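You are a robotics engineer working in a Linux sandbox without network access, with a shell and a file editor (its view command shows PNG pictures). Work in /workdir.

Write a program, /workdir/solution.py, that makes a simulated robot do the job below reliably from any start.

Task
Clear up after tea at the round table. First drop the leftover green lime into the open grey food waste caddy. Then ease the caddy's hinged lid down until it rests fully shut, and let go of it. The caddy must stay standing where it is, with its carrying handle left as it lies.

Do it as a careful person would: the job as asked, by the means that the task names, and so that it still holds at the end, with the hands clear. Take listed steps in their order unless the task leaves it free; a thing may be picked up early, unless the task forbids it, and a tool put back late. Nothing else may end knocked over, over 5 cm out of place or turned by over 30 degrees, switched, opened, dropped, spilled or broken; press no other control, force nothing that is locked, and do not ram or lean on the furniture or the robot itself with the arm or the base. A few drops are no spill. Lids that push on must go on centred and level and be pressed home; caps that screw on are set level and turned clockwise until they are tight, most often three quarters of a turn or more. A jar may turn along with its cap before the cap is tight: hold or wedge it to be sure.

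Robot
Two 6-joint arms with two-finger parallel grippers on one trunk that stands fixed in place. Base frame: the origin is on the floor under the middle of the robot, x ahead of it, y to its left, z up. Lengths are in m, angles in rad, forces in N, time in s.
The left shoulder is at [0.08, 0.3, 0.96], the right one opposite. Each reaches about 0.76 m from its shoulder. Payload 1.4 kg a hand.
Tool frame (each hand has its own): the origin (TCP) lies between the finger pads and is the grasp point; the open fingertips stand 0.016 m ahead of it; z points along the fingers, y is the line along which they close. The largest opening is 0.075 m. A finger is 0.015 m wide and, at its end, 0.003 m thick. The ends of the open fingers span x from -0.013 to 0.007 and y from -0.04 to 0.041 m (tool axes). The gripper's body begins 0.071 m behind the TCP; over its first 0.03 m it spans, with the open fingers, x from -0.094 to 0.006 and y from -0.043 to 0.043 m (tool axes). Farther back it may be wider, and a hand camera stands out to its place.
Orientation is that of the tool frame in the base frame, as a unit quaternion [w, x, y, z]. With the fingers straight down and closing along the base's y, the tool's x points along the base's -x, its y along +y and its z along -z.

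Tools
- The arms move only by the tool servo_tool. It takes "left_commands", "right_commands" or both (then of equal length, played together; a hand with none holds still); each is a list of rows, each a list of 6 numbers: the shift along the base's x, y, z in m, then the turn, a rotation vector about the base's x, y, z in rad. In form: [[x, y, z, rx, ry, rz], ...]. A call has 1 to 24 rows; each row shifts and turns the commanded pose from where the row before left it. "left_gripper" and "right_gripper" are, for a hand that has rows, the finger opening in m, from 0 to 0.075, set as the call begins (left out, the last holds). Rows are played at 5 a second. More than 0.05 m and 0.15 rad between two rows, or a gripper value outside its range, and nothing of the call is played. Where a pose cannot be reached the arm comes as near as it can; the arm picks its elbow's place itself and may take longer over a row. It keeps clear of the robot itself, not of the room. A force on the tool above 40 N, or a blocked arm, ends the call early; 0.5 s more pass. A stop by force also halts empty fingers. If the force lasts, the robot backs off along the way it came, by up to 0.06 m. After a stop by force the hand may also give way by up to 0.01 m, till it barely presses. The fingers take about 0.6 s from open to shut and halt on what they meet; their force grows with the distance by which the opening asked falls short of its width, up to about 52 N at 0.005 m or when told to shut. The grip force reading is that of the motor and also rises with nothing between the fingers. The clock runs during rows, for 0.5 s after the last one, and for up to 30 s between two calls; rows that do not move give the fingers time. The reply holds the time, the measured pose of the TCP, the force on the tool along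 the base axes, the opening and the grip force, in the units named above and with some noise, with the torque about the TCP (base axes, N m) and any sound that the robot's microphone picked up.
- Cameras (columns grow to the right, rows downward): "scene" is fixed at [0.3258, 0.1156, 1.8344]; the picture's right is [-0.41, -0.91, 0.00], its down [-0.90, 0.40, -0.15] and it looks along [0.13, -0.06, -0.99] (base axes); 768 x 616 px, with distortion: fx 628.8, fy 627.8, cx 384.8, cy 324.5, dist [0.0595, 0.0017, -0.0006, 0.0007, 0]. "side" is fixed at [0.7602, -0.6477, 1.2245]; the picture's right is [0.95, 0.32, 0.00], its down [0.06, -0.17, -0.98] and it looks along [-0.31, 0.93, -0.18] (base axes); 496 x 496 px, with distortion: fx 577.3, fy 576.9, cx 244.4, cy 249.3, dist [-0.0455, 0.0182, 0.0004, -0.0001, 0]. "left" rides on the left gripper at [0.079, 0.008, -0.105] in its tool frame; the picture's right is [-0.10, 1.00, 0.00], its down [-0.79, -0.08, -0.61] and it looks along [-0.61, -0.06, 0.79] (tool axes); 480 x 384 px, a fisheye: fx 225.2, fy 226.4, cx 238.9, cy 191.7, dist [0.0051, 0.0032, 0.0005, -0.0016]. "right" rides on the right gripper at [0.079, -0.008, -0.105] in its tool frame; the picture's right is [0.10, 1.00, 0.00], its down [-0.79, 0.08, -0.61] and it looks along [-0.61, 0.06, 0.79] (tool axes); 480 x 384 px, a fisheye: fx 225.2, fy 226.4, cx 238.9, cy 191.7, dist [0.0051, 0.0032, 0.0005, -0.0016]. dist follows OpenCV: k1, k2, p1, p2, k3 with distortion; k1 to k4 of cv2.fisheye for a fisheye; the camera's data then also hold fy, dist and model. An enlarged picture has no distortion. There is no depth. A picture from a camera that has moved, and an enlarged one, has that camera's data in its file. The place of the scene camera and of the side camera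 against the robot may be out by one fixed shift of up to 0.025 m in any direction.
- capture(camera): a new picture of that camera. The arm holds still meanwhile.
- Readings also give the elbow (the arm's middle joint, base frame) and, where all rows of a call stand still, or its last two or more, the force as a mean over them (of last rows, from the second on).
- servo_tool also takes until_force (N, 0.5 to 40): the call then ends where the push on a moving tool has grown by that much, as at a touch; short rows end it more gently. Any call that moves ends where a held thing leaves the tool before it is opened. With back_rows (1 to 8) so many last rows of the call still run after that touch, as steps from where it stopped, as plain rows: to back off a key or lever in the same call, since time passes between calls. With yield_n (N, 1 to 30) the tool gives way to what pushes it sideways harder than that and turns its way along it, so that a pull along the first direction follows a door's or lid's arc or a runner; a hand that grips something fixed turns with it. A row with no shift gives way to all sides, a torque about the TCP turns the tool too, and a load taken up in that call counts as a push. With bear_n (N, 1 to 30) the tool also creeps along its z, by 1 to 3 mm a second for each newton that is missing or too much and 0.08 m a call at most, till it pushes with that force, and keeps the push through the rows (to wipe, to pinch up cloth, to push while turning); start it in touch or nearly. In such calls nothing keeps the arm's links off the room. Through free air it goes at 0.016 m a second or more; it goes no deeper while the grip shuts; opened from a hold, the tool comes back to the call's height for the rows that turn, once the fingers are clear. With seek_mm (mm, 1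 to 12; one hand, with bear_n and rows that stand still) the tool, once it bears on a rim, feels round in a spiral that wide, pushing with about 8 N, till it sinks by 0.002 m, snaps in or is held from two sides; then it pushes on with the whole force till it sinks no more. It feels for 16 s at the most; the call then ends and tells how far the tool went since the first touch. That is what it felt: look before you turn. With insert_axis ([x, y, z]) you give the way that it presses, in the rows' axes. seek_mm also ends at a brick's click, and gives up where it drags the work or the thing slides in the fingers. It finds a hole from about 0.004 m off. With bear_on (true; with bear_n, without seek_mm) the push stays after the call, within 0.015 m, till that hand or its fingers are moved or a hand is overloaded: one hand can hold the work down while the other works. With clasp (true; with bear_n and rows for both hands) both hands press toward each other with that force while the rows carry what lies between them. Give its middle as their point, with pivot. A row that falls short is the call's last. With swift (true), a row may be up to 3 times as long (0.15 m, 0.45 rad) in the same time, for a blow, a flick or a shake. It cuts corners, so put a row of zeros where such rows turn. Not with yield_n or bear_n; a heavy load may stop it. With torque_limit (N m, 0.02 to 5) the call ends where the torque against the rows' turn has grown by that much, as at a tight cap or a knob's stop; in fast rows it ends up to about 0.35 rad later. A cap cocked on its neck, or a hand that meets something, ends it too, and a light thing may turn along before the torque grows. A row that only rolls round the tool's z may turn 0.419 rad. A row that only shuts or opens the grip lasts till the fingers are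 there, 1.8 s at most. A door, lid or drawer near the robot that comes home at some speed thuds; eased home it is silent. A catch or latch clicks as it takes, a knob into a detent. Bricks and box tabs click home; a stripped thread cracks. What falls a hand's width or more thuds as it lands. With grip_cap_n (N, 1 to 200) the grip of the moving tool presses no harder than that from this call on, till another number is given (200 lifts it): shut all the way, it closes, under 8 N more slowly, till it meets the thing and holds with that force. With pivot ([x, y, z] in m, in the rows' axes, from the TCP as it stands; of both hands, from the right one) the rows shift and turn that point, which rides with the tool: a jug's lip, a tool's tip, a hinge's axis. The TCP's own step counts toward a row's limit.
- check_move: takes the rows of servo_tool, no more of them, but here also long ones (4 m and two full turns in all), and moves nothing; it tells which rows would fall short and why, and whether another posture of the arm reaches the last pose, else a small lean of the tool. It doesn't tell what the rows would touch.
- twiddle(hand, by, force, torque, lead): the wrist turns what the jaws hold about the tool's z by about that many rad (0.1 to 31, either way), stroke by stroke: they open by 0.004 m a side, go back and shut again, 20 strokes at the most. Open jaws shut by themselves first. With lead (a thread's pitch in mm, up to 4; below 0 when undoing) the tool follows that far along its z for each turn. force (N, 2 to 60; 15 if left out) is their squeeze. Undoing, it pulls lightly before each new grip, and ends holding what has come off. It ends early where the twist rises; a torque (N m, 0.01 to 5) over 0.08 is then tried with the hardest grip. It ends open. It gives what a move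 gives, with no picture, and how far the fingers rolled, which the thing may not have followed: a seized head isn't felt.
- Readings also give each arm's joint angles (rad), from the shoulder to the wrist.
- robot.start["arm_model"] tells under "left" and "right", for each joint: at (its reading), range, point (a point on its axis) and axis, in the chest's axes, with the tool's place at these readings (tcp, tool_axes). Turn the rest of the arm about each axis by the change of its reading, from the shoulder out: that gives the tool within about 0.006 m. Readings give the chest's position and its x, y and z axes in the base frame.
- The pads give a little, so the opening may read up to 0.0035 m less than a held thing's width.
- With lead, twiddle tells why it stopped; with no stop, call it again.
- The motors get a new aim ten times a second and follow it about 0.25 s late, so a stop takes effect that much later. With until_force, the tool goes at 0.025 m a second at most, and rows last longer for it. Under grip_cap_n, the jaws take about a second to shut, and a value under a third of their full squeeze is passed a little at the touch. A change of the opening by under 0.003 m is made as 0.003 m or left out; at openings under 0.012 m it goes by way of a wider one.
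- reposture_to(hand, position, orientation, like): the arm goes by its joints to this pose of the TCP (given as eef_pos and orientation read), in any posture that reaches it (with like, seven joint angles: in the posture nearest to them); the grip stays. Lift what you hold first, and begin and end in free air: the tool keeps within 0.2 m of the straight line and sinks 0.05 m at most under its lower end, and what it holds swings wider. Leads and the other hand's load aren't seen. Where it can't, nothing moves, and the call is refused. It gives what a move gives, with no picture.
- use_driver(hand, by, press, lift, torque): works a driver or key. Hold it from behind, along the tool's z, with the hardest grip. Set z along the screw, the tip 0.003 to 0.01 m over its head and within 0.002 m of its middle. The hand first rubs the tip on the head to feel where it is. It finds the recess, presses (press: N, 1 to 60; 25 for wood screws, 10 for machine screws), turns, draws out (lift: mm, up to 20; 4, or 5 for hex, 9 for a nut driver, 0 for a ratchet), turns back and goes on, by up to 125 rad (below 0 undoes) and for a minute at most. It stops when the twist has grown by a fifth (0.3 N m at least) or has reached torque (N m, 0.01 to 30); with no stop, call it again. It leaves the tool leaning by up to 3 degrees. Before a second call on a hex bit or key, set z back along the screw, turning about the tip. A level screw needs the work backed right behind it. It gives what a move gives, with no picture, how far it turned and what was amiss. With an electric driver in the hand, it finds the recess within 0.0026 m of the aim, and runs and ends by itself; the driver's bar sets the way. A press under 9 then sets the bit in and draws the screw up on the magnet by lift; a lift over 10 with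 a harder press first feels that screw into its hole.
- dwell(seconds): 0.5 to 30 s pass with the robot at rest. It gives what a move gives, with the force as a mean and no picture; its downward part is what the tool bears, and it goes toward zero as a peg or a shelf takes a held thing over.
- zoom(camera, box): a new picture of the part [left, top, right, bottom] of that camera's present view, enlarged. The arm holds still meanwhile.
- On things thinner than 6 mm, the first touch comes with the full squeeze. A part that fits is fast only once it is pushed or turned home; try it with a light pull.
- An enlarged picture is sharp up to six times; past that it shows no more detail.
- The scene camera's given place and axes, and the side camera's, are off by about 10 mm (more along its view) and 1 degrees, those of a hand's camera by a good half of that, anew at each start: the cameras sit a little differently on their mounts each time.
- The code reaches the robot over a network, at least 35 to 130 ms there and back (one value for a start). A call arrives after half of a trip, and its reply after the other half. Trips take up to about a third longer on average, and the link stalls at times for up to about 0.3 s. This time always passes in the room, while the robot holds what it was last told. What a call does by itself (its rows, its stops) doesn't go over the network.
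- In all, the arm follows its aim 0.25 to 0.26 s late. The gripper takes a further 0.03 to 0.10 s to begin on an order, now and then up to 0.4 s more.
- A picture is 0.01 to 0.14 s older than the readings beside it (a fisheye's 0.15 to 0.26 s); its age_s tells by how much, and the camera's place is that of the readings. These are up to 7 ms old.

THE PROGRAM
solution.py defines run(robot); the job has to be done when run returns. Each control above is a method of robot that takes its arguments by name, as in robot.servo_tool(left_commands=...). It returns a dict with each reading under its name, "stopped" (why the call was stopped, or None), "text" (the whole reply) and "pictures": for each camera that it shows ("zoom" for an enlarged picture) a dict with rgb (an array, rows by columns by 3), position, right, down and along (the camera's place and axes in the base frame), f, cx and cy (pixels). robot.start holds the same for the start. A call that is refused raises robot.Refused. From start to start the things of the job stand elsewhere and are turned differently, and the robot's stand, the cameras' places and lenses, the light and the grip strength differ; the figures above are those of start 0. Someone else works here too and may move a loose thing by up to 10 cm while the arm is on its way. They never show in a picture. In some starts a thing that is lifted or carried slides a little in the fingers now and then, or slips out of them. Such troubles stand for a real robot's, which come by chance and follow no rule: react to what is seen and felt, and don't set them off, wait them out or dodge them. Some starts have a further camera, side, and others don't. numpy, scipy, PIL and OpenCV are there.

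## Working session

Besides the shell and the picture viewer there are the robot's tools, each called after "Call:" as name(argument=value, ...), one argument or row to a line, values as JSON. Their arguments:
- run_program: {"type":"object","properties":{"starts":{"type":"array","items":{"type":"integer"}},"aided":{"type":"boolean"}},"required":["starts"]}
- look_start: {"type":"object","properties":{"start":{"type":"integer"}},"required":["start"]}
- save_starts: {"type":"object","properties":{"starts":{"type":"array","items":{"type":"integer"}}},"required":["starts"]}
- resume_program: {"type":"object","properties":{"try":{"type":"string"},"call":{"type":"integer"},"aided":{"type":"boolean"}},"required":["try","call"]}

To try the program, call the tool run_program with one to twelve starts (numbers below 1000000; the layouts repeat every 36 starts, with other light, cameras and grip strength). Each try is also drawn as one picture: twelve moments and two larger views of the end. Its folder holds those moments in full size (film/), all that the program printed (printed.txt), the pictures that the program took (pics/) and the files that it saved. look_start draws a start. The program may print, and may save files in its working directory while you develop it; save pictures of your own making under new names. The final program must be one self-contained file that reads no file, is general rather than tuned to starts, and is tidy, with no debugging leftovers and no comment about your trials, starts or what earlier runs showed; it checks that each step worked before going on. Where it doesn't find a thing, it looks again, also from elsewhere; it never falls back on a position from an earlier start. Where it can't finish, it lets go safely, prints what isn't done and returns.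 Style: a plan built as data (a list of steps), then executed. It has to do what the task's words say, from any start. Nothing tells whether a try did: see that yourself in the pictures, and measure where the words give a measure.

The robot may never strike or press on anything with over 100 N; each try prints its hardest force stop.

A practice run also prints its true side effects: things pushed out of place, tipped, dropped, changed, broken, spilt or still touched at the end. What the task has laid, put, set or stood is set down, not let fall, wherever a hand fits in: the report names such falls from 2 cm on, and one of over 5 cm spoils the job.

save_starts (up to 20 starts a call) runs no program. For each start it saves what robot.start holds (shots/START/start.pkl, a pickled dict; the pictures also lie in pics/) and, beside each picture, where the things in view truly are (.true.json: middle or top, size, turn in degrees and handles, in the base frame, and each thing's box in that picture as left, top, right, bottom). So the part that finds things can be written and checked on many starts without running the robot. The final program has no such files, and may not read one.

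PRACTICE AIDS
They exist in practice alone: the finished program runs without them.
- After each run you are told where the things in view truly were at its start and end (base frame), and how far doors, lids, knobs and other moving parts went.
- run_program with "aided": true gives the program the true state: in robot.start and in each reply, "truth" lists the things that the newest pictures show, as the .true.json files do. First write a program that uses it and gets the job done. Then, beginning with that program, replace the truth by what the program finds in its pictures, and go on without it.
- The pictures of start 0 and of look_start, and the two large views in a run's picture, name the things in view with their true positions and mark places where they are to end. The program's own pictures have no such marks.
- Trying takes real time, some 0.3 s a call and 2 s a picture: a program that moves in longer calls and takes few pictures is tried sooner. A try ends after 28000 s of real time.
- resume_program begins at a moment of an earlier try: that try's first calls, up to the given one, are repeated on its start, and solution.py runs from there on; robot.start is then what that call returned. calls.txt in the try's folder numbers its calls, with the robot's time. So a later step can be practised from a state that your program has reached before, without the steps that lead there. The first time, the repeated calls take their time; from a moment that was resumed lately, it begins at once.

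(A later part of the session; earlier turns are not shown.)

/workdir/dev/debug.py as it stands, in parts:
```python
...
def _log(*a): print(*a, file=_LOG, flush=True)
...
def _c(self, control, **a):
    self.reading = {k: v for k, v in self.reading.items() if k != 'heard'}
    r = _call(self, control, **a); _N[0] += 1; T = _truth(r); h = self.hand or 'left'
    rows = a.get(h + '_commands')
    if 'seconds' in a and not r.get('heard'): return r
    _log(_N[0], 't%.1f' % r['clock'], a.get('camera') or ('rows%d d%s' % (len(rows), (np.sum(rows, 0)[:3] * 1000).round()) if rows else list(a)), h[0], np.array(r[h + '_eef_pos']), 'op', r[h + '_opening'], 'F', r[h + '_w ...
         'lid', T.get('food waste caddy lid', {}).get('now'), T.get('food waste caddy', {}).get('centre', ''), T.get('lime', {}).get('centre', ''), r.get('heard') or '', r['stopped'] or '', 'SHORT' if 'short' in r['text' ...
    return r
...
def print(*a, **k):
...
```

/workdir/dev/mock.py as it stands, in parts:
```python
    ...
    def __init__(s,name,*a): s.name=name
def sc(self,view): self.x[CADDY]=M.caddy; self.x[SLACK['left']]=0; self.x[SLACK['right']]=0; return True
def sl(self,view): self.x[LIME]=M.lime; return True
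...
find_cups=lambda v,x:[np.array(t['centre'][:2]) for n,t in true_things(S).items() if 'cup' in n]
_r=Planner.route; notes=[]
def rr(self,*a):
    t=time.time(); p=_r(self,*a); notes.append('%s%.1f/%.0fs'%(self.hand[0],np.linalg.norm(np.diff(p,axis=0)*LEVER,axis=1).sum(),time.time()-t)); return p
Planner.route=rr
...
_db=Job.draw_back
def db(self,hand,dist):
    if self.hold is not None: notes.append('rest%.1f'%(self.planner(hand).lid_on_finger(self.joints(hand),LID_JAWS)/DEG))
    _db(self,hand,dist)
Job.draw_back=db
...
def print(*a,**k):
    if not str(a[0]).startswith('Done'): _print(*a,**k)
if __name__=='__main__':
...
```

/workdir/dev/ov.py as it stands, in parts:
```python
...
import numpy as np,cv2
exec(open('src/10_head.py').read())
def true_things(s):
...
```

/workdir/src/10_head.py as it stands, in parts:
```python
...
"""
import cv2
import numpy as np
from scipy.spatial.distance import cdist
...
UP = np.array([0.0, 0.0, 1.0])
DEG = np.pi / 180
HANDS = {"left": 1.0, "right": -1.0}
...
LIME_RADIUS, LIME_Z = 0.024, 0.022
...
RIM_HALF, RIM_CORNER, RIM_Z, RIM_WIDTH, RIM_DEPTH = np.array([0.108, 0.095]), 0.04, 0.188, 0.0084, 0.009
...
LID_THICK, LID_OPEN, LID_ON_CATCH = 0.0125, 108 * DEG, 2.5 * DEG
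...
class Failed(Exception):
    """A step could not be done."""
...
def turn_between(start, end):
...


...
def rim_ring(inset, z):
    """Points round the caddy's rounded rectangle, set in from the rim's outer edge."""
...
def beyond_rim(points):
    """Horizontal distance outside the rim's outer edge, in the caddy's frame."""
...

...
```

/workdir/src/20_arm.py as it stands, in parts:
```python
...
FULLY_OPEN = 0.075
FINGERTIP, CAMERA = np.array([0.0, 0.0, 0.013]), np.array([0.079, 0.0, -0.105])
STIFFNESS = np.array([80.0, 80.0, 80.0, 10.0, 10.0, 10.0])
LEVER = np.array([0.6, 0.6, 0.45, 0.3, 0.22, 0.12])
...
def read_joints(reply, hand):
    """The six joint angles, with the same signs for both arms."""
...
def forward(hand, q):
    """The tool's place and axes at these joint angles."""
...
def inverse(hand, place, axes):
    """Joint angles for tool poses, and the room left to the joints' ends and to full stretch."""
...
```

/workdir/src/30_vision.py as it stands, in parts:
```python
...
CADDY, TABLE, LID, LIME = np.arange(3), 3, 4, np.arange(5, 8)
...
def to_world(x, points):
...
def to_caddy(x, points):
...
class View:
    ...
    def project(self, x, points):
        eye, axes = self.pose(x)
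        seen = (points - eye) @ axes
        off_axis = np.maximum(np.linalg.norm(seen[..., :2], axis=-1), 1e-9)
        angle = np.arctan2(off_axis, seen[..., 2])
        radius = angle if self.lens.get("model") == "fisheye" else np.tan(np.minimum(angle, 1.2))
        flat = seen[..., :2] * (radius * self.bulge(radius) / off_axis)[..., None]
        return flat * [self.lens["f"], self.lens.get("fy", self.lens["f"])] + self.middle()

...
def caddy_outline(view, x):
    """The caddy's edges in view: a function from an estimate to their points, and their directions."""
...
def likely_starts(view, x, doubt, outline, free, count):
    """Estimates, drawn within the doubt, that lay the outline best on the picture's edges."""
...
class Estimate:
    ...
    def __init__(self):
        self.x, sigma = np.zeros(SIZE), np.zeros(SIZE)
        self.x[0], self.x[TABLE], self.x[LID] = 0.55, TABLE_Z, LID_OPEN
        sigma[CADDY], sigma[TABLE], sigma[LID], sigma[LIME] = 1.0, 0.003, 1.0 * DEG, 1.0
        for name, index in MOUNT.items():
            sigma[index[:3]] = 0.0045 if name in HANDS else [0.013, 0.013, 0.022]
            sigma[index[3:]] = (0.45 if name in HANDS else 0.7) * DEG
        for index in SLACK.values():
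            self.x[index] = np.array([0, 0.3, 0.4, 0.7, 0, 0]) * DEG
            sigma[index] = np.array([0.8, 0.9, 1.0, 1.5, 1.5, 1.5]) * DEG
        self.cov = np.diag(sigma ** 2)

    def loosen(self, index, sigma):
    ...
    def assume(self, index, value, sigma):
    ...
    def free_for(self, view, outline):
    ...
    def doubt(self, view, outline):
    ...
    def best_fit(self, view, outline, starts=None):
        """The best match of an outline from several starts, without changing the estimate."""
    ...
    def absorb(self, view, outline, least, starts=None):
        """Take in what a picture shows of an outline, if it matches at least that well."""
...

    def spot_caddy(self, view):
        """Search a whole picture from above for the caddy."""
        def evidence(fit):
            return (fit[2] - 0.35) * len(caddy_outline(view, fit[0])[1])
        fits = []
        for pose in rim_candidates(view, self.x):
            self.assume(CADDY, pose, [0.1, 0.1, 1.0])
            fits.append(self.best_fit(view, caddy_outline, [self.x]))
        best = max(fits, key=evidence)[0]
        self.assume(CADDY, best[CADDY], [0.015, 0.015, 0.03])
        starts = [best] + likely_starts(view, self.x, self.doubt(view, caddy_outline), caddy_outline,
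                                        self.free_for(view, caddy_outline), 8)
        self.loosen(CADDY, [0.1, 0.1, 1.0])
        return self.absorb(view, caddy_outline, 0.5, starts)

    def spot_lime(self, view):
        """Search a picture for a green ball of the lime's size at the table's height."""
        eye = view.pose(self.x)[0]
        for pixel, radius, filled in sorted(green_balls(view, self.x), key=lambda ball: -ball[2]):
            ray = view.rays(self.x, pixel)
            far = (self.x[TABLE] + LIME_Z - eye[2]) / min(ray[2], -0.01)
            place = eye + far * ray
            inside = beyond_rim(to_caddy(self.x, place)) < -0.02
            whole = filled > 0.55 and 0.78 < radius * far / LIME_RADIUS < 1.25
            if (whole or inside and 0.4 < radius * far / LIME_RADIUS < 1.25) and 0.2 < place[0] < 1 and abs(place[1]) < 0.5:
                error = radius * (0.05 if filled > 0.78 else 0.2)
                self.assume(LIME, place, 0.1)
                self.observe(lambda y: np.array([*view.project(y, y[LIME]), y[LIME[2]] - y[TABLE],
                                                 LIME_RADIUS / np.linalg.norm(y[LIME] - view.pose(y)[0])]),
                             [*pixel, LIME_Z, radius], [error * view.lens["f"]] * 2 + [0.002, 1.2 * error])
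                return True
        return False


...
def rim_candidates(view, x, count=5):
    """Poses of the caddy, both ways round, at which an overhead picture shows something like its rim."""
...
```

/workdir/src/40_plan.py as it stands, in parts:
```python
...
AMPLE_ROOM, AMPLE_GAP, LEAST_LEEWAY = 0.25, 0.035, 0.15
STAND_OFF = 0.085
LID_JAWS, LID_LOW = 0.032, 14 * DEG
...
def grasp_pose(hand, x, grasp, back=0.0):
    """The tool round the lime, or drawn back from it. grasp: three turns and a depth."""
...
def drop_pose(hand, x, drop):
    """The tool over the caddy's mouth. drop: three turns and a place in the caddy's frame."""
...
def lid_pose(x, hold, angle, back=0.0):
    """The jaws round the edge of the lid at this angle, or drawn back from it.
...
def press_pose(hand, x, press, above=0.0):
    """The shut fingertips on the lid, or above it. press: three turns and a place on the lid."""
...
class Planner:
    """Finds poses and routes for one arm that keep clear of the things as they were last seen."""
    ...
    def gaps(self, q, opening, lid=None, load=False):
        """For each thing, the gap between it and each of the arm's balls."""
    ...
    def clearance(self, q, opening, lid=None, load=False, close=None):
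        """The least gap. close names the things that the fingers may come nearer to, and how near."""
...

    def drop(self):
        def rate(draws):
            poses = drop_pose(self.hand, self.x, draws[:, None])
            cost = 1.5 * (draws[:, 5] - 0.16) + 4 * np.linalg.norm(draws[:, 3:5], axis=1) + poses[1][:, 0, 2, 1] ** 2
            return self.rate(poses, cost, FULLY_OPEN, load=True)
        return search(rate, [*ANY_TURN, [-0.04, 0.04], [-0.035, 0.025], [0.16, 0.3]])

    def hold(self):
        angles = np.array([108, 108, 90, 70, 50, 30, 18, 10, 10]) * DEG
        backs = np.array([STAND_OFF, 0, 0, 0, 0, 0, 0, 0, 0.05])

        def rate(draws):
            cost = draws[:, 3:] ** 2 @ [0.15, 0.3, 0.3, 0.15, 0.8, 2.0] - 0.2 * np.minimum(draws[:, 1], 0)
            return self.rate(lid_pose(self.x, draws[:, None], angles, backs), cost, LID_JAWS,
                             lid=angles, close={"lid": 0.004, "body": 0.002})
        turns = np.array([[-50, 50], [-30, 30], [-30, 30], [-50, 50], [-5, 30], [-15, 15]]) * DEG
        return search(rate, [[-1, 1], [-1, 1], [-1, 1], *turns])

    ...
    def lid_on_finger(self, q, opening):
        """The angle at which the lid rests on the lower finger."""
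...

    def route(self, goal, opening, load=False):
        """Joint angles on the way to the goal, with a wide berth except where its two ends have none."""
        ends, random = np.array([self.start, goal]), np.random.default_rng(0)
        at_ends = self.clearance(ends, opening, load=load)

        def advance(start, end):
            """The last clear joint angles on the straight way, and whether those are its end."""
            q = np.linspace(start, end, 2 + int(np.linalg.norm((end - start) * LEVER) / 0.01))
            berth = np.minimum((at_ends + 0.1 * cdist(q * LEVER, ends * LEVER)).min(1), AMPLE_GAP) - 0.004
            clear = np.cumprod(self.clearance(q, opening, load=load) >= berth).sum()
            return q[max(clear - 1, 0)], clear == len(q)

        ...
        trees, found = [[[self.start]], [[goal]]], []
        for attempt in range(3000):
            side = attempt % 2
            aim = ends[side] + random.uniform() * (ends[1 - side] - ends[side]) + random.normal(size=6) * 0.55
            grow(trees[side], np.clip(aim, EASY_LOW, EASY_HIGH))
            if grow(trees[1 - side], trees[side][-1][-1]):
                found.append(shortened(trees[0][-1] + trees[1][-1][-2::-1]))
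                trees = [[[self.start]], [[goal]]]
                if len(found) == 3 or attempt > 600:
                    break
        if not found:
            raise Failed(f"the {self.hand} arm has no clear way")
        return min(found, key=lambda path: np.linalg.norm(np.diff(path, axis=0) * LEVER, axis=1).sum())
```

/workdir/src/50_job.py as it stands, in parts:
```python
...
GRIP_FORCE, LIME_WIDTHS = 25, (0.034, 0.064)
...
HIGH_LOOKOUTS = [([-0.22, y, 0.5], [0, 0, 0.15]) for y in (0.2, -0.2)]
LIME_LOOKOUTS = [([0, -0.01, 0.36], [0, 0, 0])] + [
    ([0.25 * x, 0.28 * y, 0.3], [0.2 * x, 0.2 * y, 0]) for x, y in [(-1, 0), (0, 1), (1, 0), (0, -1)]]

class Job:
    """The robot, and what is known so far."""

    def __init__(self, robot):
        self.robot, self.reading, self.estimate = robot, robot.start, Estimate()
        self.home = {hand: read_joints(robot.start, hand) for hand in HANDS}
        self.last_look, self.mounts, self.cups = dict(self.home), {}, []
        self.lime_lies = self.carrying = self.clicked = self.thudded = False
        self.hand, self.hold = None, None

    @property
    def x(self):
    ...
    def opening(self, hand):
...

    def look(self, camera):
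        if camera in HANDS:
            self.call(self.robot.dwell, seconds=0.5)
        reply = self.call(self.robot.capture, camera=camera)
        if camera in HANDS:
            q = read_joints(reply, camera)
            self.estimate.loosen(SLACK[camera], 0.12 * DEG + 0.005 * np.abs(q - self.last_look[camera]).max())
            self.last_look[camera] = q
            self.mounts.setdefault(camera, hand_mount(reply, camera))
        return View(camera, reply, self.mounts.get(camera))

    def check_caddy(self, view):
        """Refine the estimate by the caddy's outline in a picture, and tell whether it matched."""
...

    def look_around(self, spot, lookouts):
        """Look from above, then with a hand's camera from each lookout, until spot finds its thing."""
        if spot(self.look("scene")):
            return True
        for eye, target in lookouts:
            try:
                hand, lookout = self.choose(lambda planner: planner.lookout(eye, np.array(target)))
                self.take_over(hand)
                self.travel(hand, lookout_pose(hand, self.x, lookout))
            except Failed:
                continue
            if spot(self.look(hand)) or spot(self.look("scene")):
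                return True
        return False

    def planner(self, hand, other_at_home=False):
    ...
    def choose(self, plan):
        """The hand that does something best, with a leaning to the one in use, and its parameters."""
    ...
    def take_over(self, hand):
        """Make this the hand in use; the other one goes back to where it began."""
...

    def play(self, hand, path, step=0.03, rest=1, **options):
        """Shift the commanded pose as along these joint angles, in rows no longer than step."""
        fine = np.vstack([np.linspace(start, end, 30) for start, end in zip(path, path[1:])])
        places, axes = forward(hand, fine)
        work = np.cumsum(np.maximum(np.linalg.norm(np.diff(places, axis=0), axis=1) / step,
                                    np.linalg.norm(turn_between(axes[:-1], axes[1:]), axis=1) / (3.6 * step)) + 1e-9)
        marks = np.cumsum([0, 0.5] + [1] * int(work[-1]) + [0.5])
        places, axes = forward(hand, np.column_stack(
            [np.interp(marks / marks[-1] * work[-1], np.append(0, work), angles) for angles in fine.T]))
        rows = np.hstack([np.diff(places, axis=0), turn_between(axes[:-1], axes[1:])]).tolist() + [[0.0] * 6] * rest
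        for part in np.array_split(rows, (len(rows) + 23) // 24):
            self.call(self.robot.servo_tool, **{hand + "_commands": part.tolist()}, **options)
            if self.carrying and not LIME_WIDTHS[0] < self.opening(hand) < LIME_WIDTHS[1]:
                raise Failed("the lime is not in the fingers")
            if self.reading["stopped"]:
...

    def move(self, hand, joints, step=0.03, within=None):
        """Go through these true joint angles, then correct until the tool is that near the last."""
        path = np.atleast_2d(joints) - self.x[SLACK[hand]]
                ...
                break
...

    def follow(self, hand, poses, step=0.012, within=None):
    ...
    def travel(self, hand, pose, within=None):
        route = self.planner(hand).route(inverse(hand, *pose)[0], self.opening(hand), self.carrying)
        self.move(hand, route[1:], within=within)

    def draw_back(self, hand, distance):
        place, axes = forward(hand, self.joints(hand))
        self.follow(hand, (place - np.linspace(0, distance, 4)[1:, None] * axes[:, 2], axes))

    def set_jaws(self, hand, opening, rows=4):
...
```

```bash
cd /workdir; python - <<'E'
s=open('src/10_head.py').read()
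s=s.replace('import cv2\n','import copy\n\nimport cv2\n'); open('src/10_head.py','w').write(s)
s=open('src/20_arm.py').read()
s=s.replace("LEVER = ","FRICTION = np.array([0.16, 0.6, 0.42, 0.4, 0.33, 0.3]) * DEG\nLEVER = "); open('src/20_arm.py','w').write(s)

s=open('src/30_vision.py').read()
s=s.replace('''        radius = angle if self.lens.get("model") == "fisheye" else np.tan(np.minimum(angle, 1.2))''','''        radius = np.minimum(angle, 1.6) if self.lens.get("model") == "fisheye" else np.tan(np.minimum(angle, 1.0))''')
s=s.replace("sigma[LIME] = 1.0, 0.003, 1.0 * DEG, 1.0","sigma[LIME] = 1.0, 0.003, 2.0 * DEG, 1.0")
a=s.index("    def spot_caddy"); b=s.index("    def spot_lime")
s=s[:a]+'''    def spot_caddy(self, view, lids=None):
        """Search a whole picture from above for the caddy, with its lid as it was or at one of these angles."""
        known = self.cov[2, 2] < 0.5
        poses = [pose for pose in rim_candidates(view, self.x) if not known or np.cos(pose[2] - self.x[2]) > 0.5]
        trial, fits = copy.deepcopy(self), []
        for lid in lids or [self.x[LID]]:
            for pose in poses + [self.x[CADDY]] * known:
                trial.assume([*CADDY, LID], [*pose, lid], [0.1, 0.1, 1.0, 2 * DEG])
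                fits.append(trial.best_fit(view, caddy_outline, [trial.x]))
        if not fits:
            return False
        best = max(fits, key=lambda fit: (fit[2] - 0.35) * len(caddy_outline(view, fit[0])[1]))[0]
        trial, starts = copy.deepcopy(self), [best]
        if abs(best[LID] - self.x[LID]) > 5 * DEG:
            trial.assume(LID, best[LID], 2 * DEG)
        if known and np.linalg.norm(to_world(best, rim_ring(0, 0)) - to_world(self.x, rim_ring(0, 0)), axis=1).max() < 0.01:
            trial.loosen(CADDY, [0.002, 0.002, 0.01])
            trial.x[2] += 2 * np.pi * np.round((best[2] - trial.x[2]) / (2 * np.pi))
        else:
            trial.assume(CADDY, best[CADDY], [0.015, 0.015, 0.03])
            starts += likely_starts(view, trial.x, trial.doubt(view, caddy_outline), caddy_outline,
                                    trial.free_for(view, caddy_outline), 8)
            trial.loosen(CADDY, [0.1, 0.1, 0.5])
        found = len(caddy_outline(view, best)[1]) >= 70 and trial.absorb(view, caddy_outline, 0.48, starts)
        if found:
            self.x, self.cov = trial.x, trial.cov
        return found

'''+s[b:]
open('src/30_vision.py','w').write(s)

s=open('src/40_plan.py').read()
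s=s.replace('''    def drop(self):''','''    def fetch(self):
        """As grasp, with a merit that also counts the way from there to the caddy's mouth."""
        merit, grasp = self.grasp()
        if np.isinf(merit):
            return merit, grasp
        laden = copy.copy(self)
        laden.start = inverse(self.hand, *grasp_pose(self.hand, self.x, grasp, STAND_OFF))[0]
        laden.lime_lies = False
        drop_merit, drop = laden.drop()
        try:
            way = laden.route(drop_pose(self.hand, self.x, drop), 2 * LIME_RADIUS, load=True)
        except Failed:
            return -np.inf, grasp
        return merit + 0.3 * drop_merit - 0.5 * self.toil(way), grasp

    def drop(self):''')
s=s.replace('''        angles = np.array([108, 108, 90, 70, 50, 30, 18, 10, 10]) * DEG''','''        angles = np.append([self.x[LID]] * 2, np.array([90, 70, 50, 30, 18, 10, 10]) * DEG)''')
s=s.replace('''    def route(self, goal, opening, load=False):
        """Joint angles on the way to the goal, with a wide berth except where its two ends have none."""
        ends, random = np.array([self.start, goal]), np.random.default_rng(0)
''','''    def toil(self, path):
        """How long a way is, and how high it leads."""
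        length = np.linalg.norm(np.diff(path, axis=0) * LEVER, axis=1).sum()
        return length + 2 * (forward(self.hand, path)[0][:, 2].max() - self.x[TABLE] - RIM_Z)

    def route(self, pose, opening, load=False):
        """Joint angles on the way to a pose, with a wide berth except where its two ends have none."""
        goal = inverse(self.hand, *pose)[0]
        ends, random = np.array([self.start, goal]), np.random.default_rng(0)
''')
s=s.replace("if len(found) == 3 or attempt > 600:","if len(found) == 4 or attempt > 600:")
s=s.replace("return min(found, key=lambda path: np.linalg.norm(np.diff(path, axis=0) * LEVER, axis=1).sum())","return min(found, key=self.toil)")
open('src/40_plan.py','w').write(s)

s=open('src/50_job.py').read()
s=s.replace('''        self.hand, self.hold = None, None
''','''        self.drag = {hand: np.zeros(6) for hand in HANDS}
        self.hand = self.grasp = self.hold = None
''')
a=s.index("    def play("); b=s.index("    def move(")
s=s[:a]+'''    def play(self, hand, path, step=0.035, rest=1):
        """Shift the commanded pose as along these joint angles, leading each joint by its friction."""
        fine = np.vstack([np.linspace(start, end, 30) for start, end in zip(path, path[1:])])
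        work = np.cumsum(row_sizes(tool_rows(hand, fine), step) + 1e-9)
        marks = np.cumsum([0, 0.5] + [1] * int(work[-1]) + [0.5])
        joints = np.column_stack([np.interp(marks / marks[-1] * work[-1], np.append(0, work), q) for q in fine.T])
        drags = [self.drag[hand]]
        for change in np.diff(joints, axis=0):
            drags.append(np.clip(drags[-1] + 2 * change, -FRICTION, FRICTION))
        self.drag[hand], rows = drags[-1], tool_rows(hand, joints + drags)
        parts = np.ceil(row_sizes(rows, 0.041) + 1e-9).astype(int)
        rows = np.vstack([(rows / parts[:, None]).repeat(parts, 0), np.zeros((rest, 6))])
        for call in np.array_split(rows, (len(rows) + 23) // 24):
            self.call(self.robot.servo_tool, **{hand + "_commands": call.tolist()})
            if self.carrying and not self.holds_lime():
                raise Failed("the lime has slipped out")
            if self.reading["stopped"]:
                raise Failed(f"the {hand} arm was stopped: {self.reading['stopped']}")

'''+s[b:]
s=s.replace("def move(self, hand, joints, step=0.03, within=None)","def move(self, hand, joints, step=0.035, within=None)")
s=s.replace('''        route = self.planner(hand).route(inverse(hand, *pose)[0], self.opening(hand), self.carrying)
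        self.move(hand, route[1:], within=within)

    def draw_back(self, hand, distance):
        place, axes = forward(hand, self.joints(hand))
        self.follow(hand, (place - np.linspace(0, distance, 4)[1:, None] * axes[:, 2], axes))
''','''        self.move(hand, self.planner(hand).route(pose, self.opening(hand), self.carrying)[1:], within=within)

    def draw_back(self, hand, distance, rise=0.0, step=0.012):
        place, axes = forward(hand, self.joints(hand))
        self.follow(hand, (np.linspace(place, place - distance * axes[:, 2] + rise * UP, 4)[1:], axes), step)
''')
s=s.replace('''    def look(self, camera):''','''    def holds_lime(self):
        return LIME_WIDTHS[0] < self.opening(self.hand) < LIME_WIDTHS[1]

    def look(self, camera):''')
s=s.replace('''    def look_around(''','''    def caddy_stayed(self):
        """Search for the caddy anew from above, and tell whether it still stands about where it did."""
        before = to_world(self.x, rim_ring(0, 0))
        self.estimate.spot_caddy(self.look("scene"))
        return np.linalg.norm(to_world(self.x, rim_ring(0, 0)) - before, axis=1).max() < 0.015

    def look_around(''')
s=s.replace('''class Job:''','''def tool_rows(hand, joints):
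    """The tool's shifts and turns from each set of joint angles to the next."""
    places, axes = forward(hand, joints)
    return np.hstack([np.diff(places, axis=0), turn_between(axes[:-1], axes[1:])])


def row_sizes(rows, step):
    return np.maximum(np.linalg.norm(rows[:, :3], axis=1), np.linalg.norm(rows[:, 3:], axis=1) / 3.6) / step


class Job:''')
open('src/50_job.py','w').write(s)
E
cat > src/60_steps.py <<'E'
# ---------------------------------------------------------------- the steps

def find_caddy(job):
    """Find the caddy and the cups, and tie the hands' cameras in."""
    views = [job.look(hand) for hand in HANDS]
    for view in views:
        job.estimate.absorb(view, finger_outline, 0.45)
    if not job.look_around(job.estimate.spot_caddy, HIGH_LOOKOUTS):
        raise Failed("the caddy is not in sight")
    for view in views:
        job.check_caddy(view)


def lime_is_inside(job):
    return beyond_rim(to_caddy(job.x, job.x[LIME])) < -0.02


def find_lime(job):
    job.lime_lies = job.look_around(job.estimate.spot_lime, LIME_LOOKOUTS)
    if not job.lime_lies:
        raise Failed("the lime is not in sight")


def lime_stayed(job):
    """Measure the lime with the hand's camera, and tell whether it still lies about where it did."""
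    before, view = job.x[LIME], job.look(job.hand)
    job.check_caddy(view)
    return job.estimate.spot_lime(view) and np.linalg.norm(job.x[LIME] - before) < 0.025


def pick_up_lime(job):
    if job.carrying:
        return
    job.caddy_stayed()
    job.cups = find_cups(job.look("scene"), job.x)
    find_lime(job)
    if lime_is_inside(job):
        return
    hand, job.grasp = job.choose(Planner.fetch)
    job.take_over(hand)
    job.travel(hand, grasp_pose(hand, job.x, job.grasp, STAND_OFF))
    if not lime_stayed(job) or not job.caddy_stayed():
        raise Failed("things are no longer where they were")
    job.follow(hand, grasp_pose(hand, job.x, job.grasp, np.array([STAND_OFF - 0.01, 0.04])), within=0.004)
    if not lime_stayed(job):
        raise Failed("the lime is no longer where it was")
    job.follow(hand, grasp_pose(hand, job.x, job.grasp, np.array([0.035, 0.0])), step=0.008, within=0.004)
    job.set_jaws(hand, 0.0, rows=7)
    if not job.holds_lime():
        raise Failed("the fingers missed the lime")
    job.carrying, job.lime_lies = True, False
    job.draw_back(hand, STAND_OFF, step=0.02)


def drop_lime(job):
    if not job.carrying:
        return
    merit, drop = job.planner(job.hand).drop()
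    if np.isinf(merit):
        raise Failed("the hand cannot get over the caddy")
    job.travel(job.hand, drop_pose(job.hand, job.x, drop), within=0.01)
    if not job.caddy_stayed():
        raise Failed("the caddy is no longer where it was")
    job.carrying = False
    job.set_jaws(job.hand, FULLY_OPEN, rows=7)


def check_lime(job):
    find_lime(job)
    if not lime_is_inside(job):
        raise Failed("the lime lies outside the caddy")
    job.lime_lies = False


def lid_is_down(job):
    """Look from above whether the lid stands open or lies on the caddy."""
    if not job.look_around(lambda view: job.estimate.spot_caddy(view, [LID_OPEN, LID_ON_CATCH]), HIGH_LOOKOUTS):
        raise Failed("the caddy is not in sight")
    return job.x[LID] < LID_LOW


def take_lid(job):
    """Put the jaws loosely round the edge of the open lid."""
    if job.hold is not None and lid_is_down(job):
        return
    hand, job.hold = job.choose(Planner.hold)
    job.take_over(hand)
    job.travel(hand, lid_pose(job.x, job.hold, job.x[LID], STAND_OFF))
    if not job.caddy_stayed():
        raise Failed("the caddy is no longer where it was")
    seen = job.check_caddy(job.look(hand))
    job.follow(hand, lid_pose(job.x, job.hold, job.x[LID], np.array([STAND_OFF - 0.01, 0.045])), within=0.004)
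    if not job.check_caddy(job.look(hand)) and not seen:
        raise Failed("the hand's camera does not show the lid where it should be")
    job.follow(hand, lid_pose(job.x, job.hold, job.x[LID], np.array([0.04, 0.0])), within=0.003)
    job.set_jaws(hand, LID_JAWS)


def ease_lid(job):
    """Tip the lid over, carry it down on the lower finger, and slide that out just above the rim."""
    hand, angle = job.hand, job.x[LID]
    if angle < LID_LOW:
        return
    for goal, step in [(60 * DEG, 0.008), (30 * DEG, 0.012), (LID_LOW, 0.008)]:
        job.follow(hand, lid_pose(job.x, job.hold, np.linspace(angle, goal, 7)[1:]), step)
        angle = goal
        job.estimate.assume(LID, job.planner(hand).lid_on_finger(job.joints(hand), LID_JAWS), 1.5 * DEG)
        job.check_caddy(job.look(hand))
    joints = inverse(hand, *lid_pose(job.x, job.hold, np.linspace(angle, LID_ON_CATCH, 40)))[0]
    above_rim = job.planner(hand).gaps(joints, LID_JAWS)["body"].min(1) > 0.003
    job.move(hand, joints[:max(1, np.cumprod(above_rim).sum())], step=0.004, within=0.004)
    job.estimate.assume(LID, LID_ON_CATCH, 1.5 * DEG)
    job.draw_back(hand, 0.05, rise=0.006, step=0.007)
    if not lid_is_down(job):
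        raise Failed("the lid has stayed open")


def press_lid(job):
    """Press on the lid's front with shut fingers, harder and harder, until its catch clicks."""
    if job.clicked:
        return
    hand, press = job.choose(Planner.press)
    job.take_over(hand)
    job.set_jaws(hand, 0.0)
    job.travel(hand, press_pose(hand, job.x, press, 0.04))
    job.check_caddy(job.look(hand))
    job.follow(hand, press_pose(hand, job.x, press, np.array([0.035, 0.0])), step=0.008)
    q, pushed = read_joints(job.reading, hand), 0.0
    places, axes = forward(hand, q + 1e-4 * np.vstack([np.zeros(6), np.eye(6)]))
    heights = (places + axes @ FINGERTIP)[:, 2]
    give = (heights[0] - heights[1:]) / 1e-4 / STIFFNESS
    for force in [*range(2, 12), *range(12, 32, 2)]:
        job.play(hand, [q + pushed * give, q + force * give], step=0.006, rest=0)
        pushed = force
        if job.clicked:
            break
    job.play(hand, [q + pushed * give, q], rest=0)
    job.draw_back(hand, 0.0, rise=0.05)
    if not job.clicked:
        raise Failed("the lid's catch did not click")


def clear_hands(job):
    job.take_over(None)
    if not lid_is_down(job):
        raise Failed("the lid does not look shut")


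def let_go(job, for_good):
    """Free the hand after a step has failed. It keeps a lime that it holds, unless this is the end."""
    hand = job.hand
    job.carrying = job.carrying and job.holds_lime()
    if hand is None or job.carrying and not for_good:
        return
    if job.carrying:
        job.travel(hand, grasp_pose(hand, job.x, job.grasp, STAND_OFF))
        job.follow(hand, grasp_pose(hand, job.x, job.grasp, np.array([0.04, 0.0])), step=0.008)
        job.carrying = False
    job.set_jaws(hand, FULLY_OPEN)
    place, axes = forward(hand, job.joints(hand))
    joints = inverse(hand, place - np.array([[0.0], [0.05]]) * axes[:, 2], axes)[0]
    here, back = job.planner(hand).clearance(joints, FULLY_OPEN)
    if here < min(back, AMPLE_GAP):
        job.draw_back(hand, 0.05)
    if for_good:
        job.take_over(None)


# Each step: its name, what does it, and the step from which to begin again where it fails.
PLAN = [
    ("find the caddy", find_caddy, find_caddy),
    ("pick up the lime", pick_up_lime, pick_up_lime),
    ("drop the lime into the caddy", drop_lime, pick_up_lime),
    ("see that the lime is in the caddy", check_lime, pick_up_lime),
    ("take the lid by its edge", take_lid, take_lid),
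    ("ease the lid down", ease_lid, take_lid),
    ("press the lid home", press_lid, take_lid),
    ("take the hands clear", clear_hands, clear_hands),
]
MOST_TRIES = 6


def run(robot):
    job, steps = Job(robot), [step for _, step, _ in PLAN]
    at, failures = 0, [0] * len(PLAN)
    for _ in range(MOST_TRIES * len(PLAN) ** 2):
        name, step, again_from = PLAN[at]
        try:
            step(job)
            at += 1
        except (Failed, robot.Refused) as trouble:
            print(f"Could not {name}: {trouble}.")
            failures[at] += 1
            try:
                let_go(job, for_good=failures[at] == MOST_TRIES)
            except (Failed, robot.Refused) as trouble:
                print(f"Could not get the hand clear: {trouble}.")
            if failures[at] == MOST_TRIES:
                break
            at = steps.index(again_from)
        if at == len(PLAN):
            print("The lime is in the caddy, and the lid is shut.")
            return
    print("Not done: " + "; ".join(name for name, _, _ in PLAN[at:]) + ".")
E
python - <<'E'
s=open('/workdir/dev/mock.py').read()
s=s.replace("def sc(self,view): self.x[CADDY]=M.caddy;","def sc(self,view,lids=None): self.x[CADDY]=M.caddy;").replace("def rr(self,*a):","def rr(self,*a,**k):").replace("_r(self,*a)","_r(self,*a,**k)")
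s=s.replace("def db(self,hand,dist):","def db(self,hand,dist,**k):").replace("_db(self,hand,dist)","_db(self,hand,dist,**k)").replace("if self.hold is not None: notes","if self.hold is not None and dist: notes").replace("startswith('Done')","startswith('The lime is in')")
s=s.replace("notes.append('%s%.1f/%.0fs'%(self.hand[0],np.linalg.norm(np.diff(p,axis=0)*LEVER,axis=1).sum(),time.time()-t))","notes.append('%s%.1f/%.2f'%(self.hand[0].upper() if k else self.hand[0],np.linalg.norm(np.diff(p,axis=0)*LEVER,axis=1).sum(),forward(self.hand,p)[0][:,2].max()))")
open('/workdir/dev/mock.py','w').write(s)
s=open('/workdir/dev/debug.py').read()
s+='''
_mv = Job.play
def _m(self, hand, path, *a, **k):
    _mv(self, hand, path, *a, **k)
    _log('      err', ((forward(hand, read_joints(self.reading, hand))[0] - forward(hand, path[-1])[0]) * 1000).round(1), ((read_joints(self.reading, hand) - path[-1]) / DEG).round(1))
Job.play = _m
def _wrap(f):
    def g(job):
        _log('## step', f.__name__); f(job)
    return g
_W = {f: _wrap(f) for _, f, _ in PLAN}
PLAN = [(n, _W[f], _W[b]) for n, f, b in PLAN]
'''
s=s.replace("'op', r[h + '_opening'], 'F', r[h + '_wrist_force'],","'op', r[h + '_opening'], 'Fz', r[h + '_wrist_force'][2],")
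open('/workdir/dev/debug.py','w').write(s)
E
(timeout 570 python dev/mock.py 0 3 6 7 10 > /tmp/m1.txt 2>&1 &) ; timeout 570 python dev/mock.py 11 15 23 25 30 16 > /tmp/m2.txt 2>&1; sleep 5; cat /tmp/m1.txt /tmp/m2.txt; timeout 200 python dev/t_scene.py 12 23 25 28 30
```

```text
0 t76 calls 33 pics 20 room 0.25 cpu 8 L1.0/1.19 R0.8/1.11 r0.7/0.88 r0.7/1.08 r0.4/1.11 rest3.3 r1.0/0.99 r0.5/1.00
3 t88 calls 42 pics 20 room 0.29 cpu 10 L1.0/1.23 R1.0/1.17 l0.5/0.89 l1.1/1.26 l0.9/1.21 r0.7/1.13 rest3.2 r0.8/0.99 r0.4/1.00
6 t89 calls 44 pics 20 room 0.15 cpu 13 L1.0/1.16 R0.6/0.99 r1.2/1.08 r0.6/0.99 r0.6/0.98 l0.3/1.11 rest4.1 l0.9/0.99 l0.6/1.01
7 t81 calls 38 pics 20 room 0.25 cpu 8 L0.9/1.01 R0.5/0.97 l0.3/0.88 l0.8/0.98 l0.5/1.13 rest3.3 l0.9/0.99 l0.6/1.00
10 t87 calls 40 pics 20 room 0.25 cpu 8 L0.9/1.20 R0.8/1.02 l0.3/0.89 l0.9/1.19 l0.6/1.07 rest4.1 l0.9/1.00 r0.5/0.99 r0.5/1.00
11 t82 calls 36 pics 20 room 0.24 cpu 7 L0.9/1.22 l0.3/0.88 l0.9/1.24 l0.6/1.09 rest2.5 l0.9/1.00 r0.5/0.99 r0.5/0.99
15 t87 calls 40 pics 20 room 0.24 cpu 10 L1.2/1.23 R0.5/0.98 r0.9/0.98 r0.5/1.01 r0.5/0.97 l0.3/1.12 rest5.7 l0.9/0.99 l0.6/1.01
23 t80 calls 38 pics 20 room 0.27 cpu 7 L0.9/1.16 l0.2/0.89 l0.8/1.20 l0.7/1.15 rest2.5 l0.9/0.99 l0.6/1.01
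25 t78 calls 35 pics 20 room 0.26 cpu 14 L1.1/1.14 R1.0/1.17 l0.2/0.89 l1.0/1.12 l0.8/1.15 r0.7/1.13 rest3.2 r0.7/0.99 r0.4/1.01
30 t75 calls 34 pics 20 room 0.24 cpu 8 L0.9/0.99 R0.6/0.98 l0.3/0.88 l1.0/0.99 l0.6/1.12 rest3.5 l0.7/0.99 l0.6/1.00
Could not pick up the lime: neither hand gets there without touching something.
Could not pick up the lime: neither hand gets there without touching something.
Could not pick up the lime: neither hand gets there without touching something.
Could not pick up the lime: neither hand gets there without touching something.
Could not pick up the lime: neither hand gets there without touching something.
Could not pick up the lime: neither hand gets there without touching something.
Not done: pick up the lime; drop the lime into the caddy; see that the lime is in the caddy; take the lid by its edge; ease the lid down; press the lid home; take the hands clear.
16 t1 calls 0 pics 21 room 9.00 cpu 3Traceback (most recent call last):
  File "/workdir/dev/t_scene.py", line 12, in <module>
    ok=E.spot_caddy(v); line='%d %s %.2f %s'%(s,ok,last[0],err().round()); e0=err()
  File "/workdir/src/30_vision.py", line 342, in spot_caddy
    for pose in poses + [self.x[CADDY]] * known:
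                        ~~~~~~~~~~~~~~~~^~~~~~~
TypeError: can't multiply sequence by non-int of type 'numpy.bool'
```

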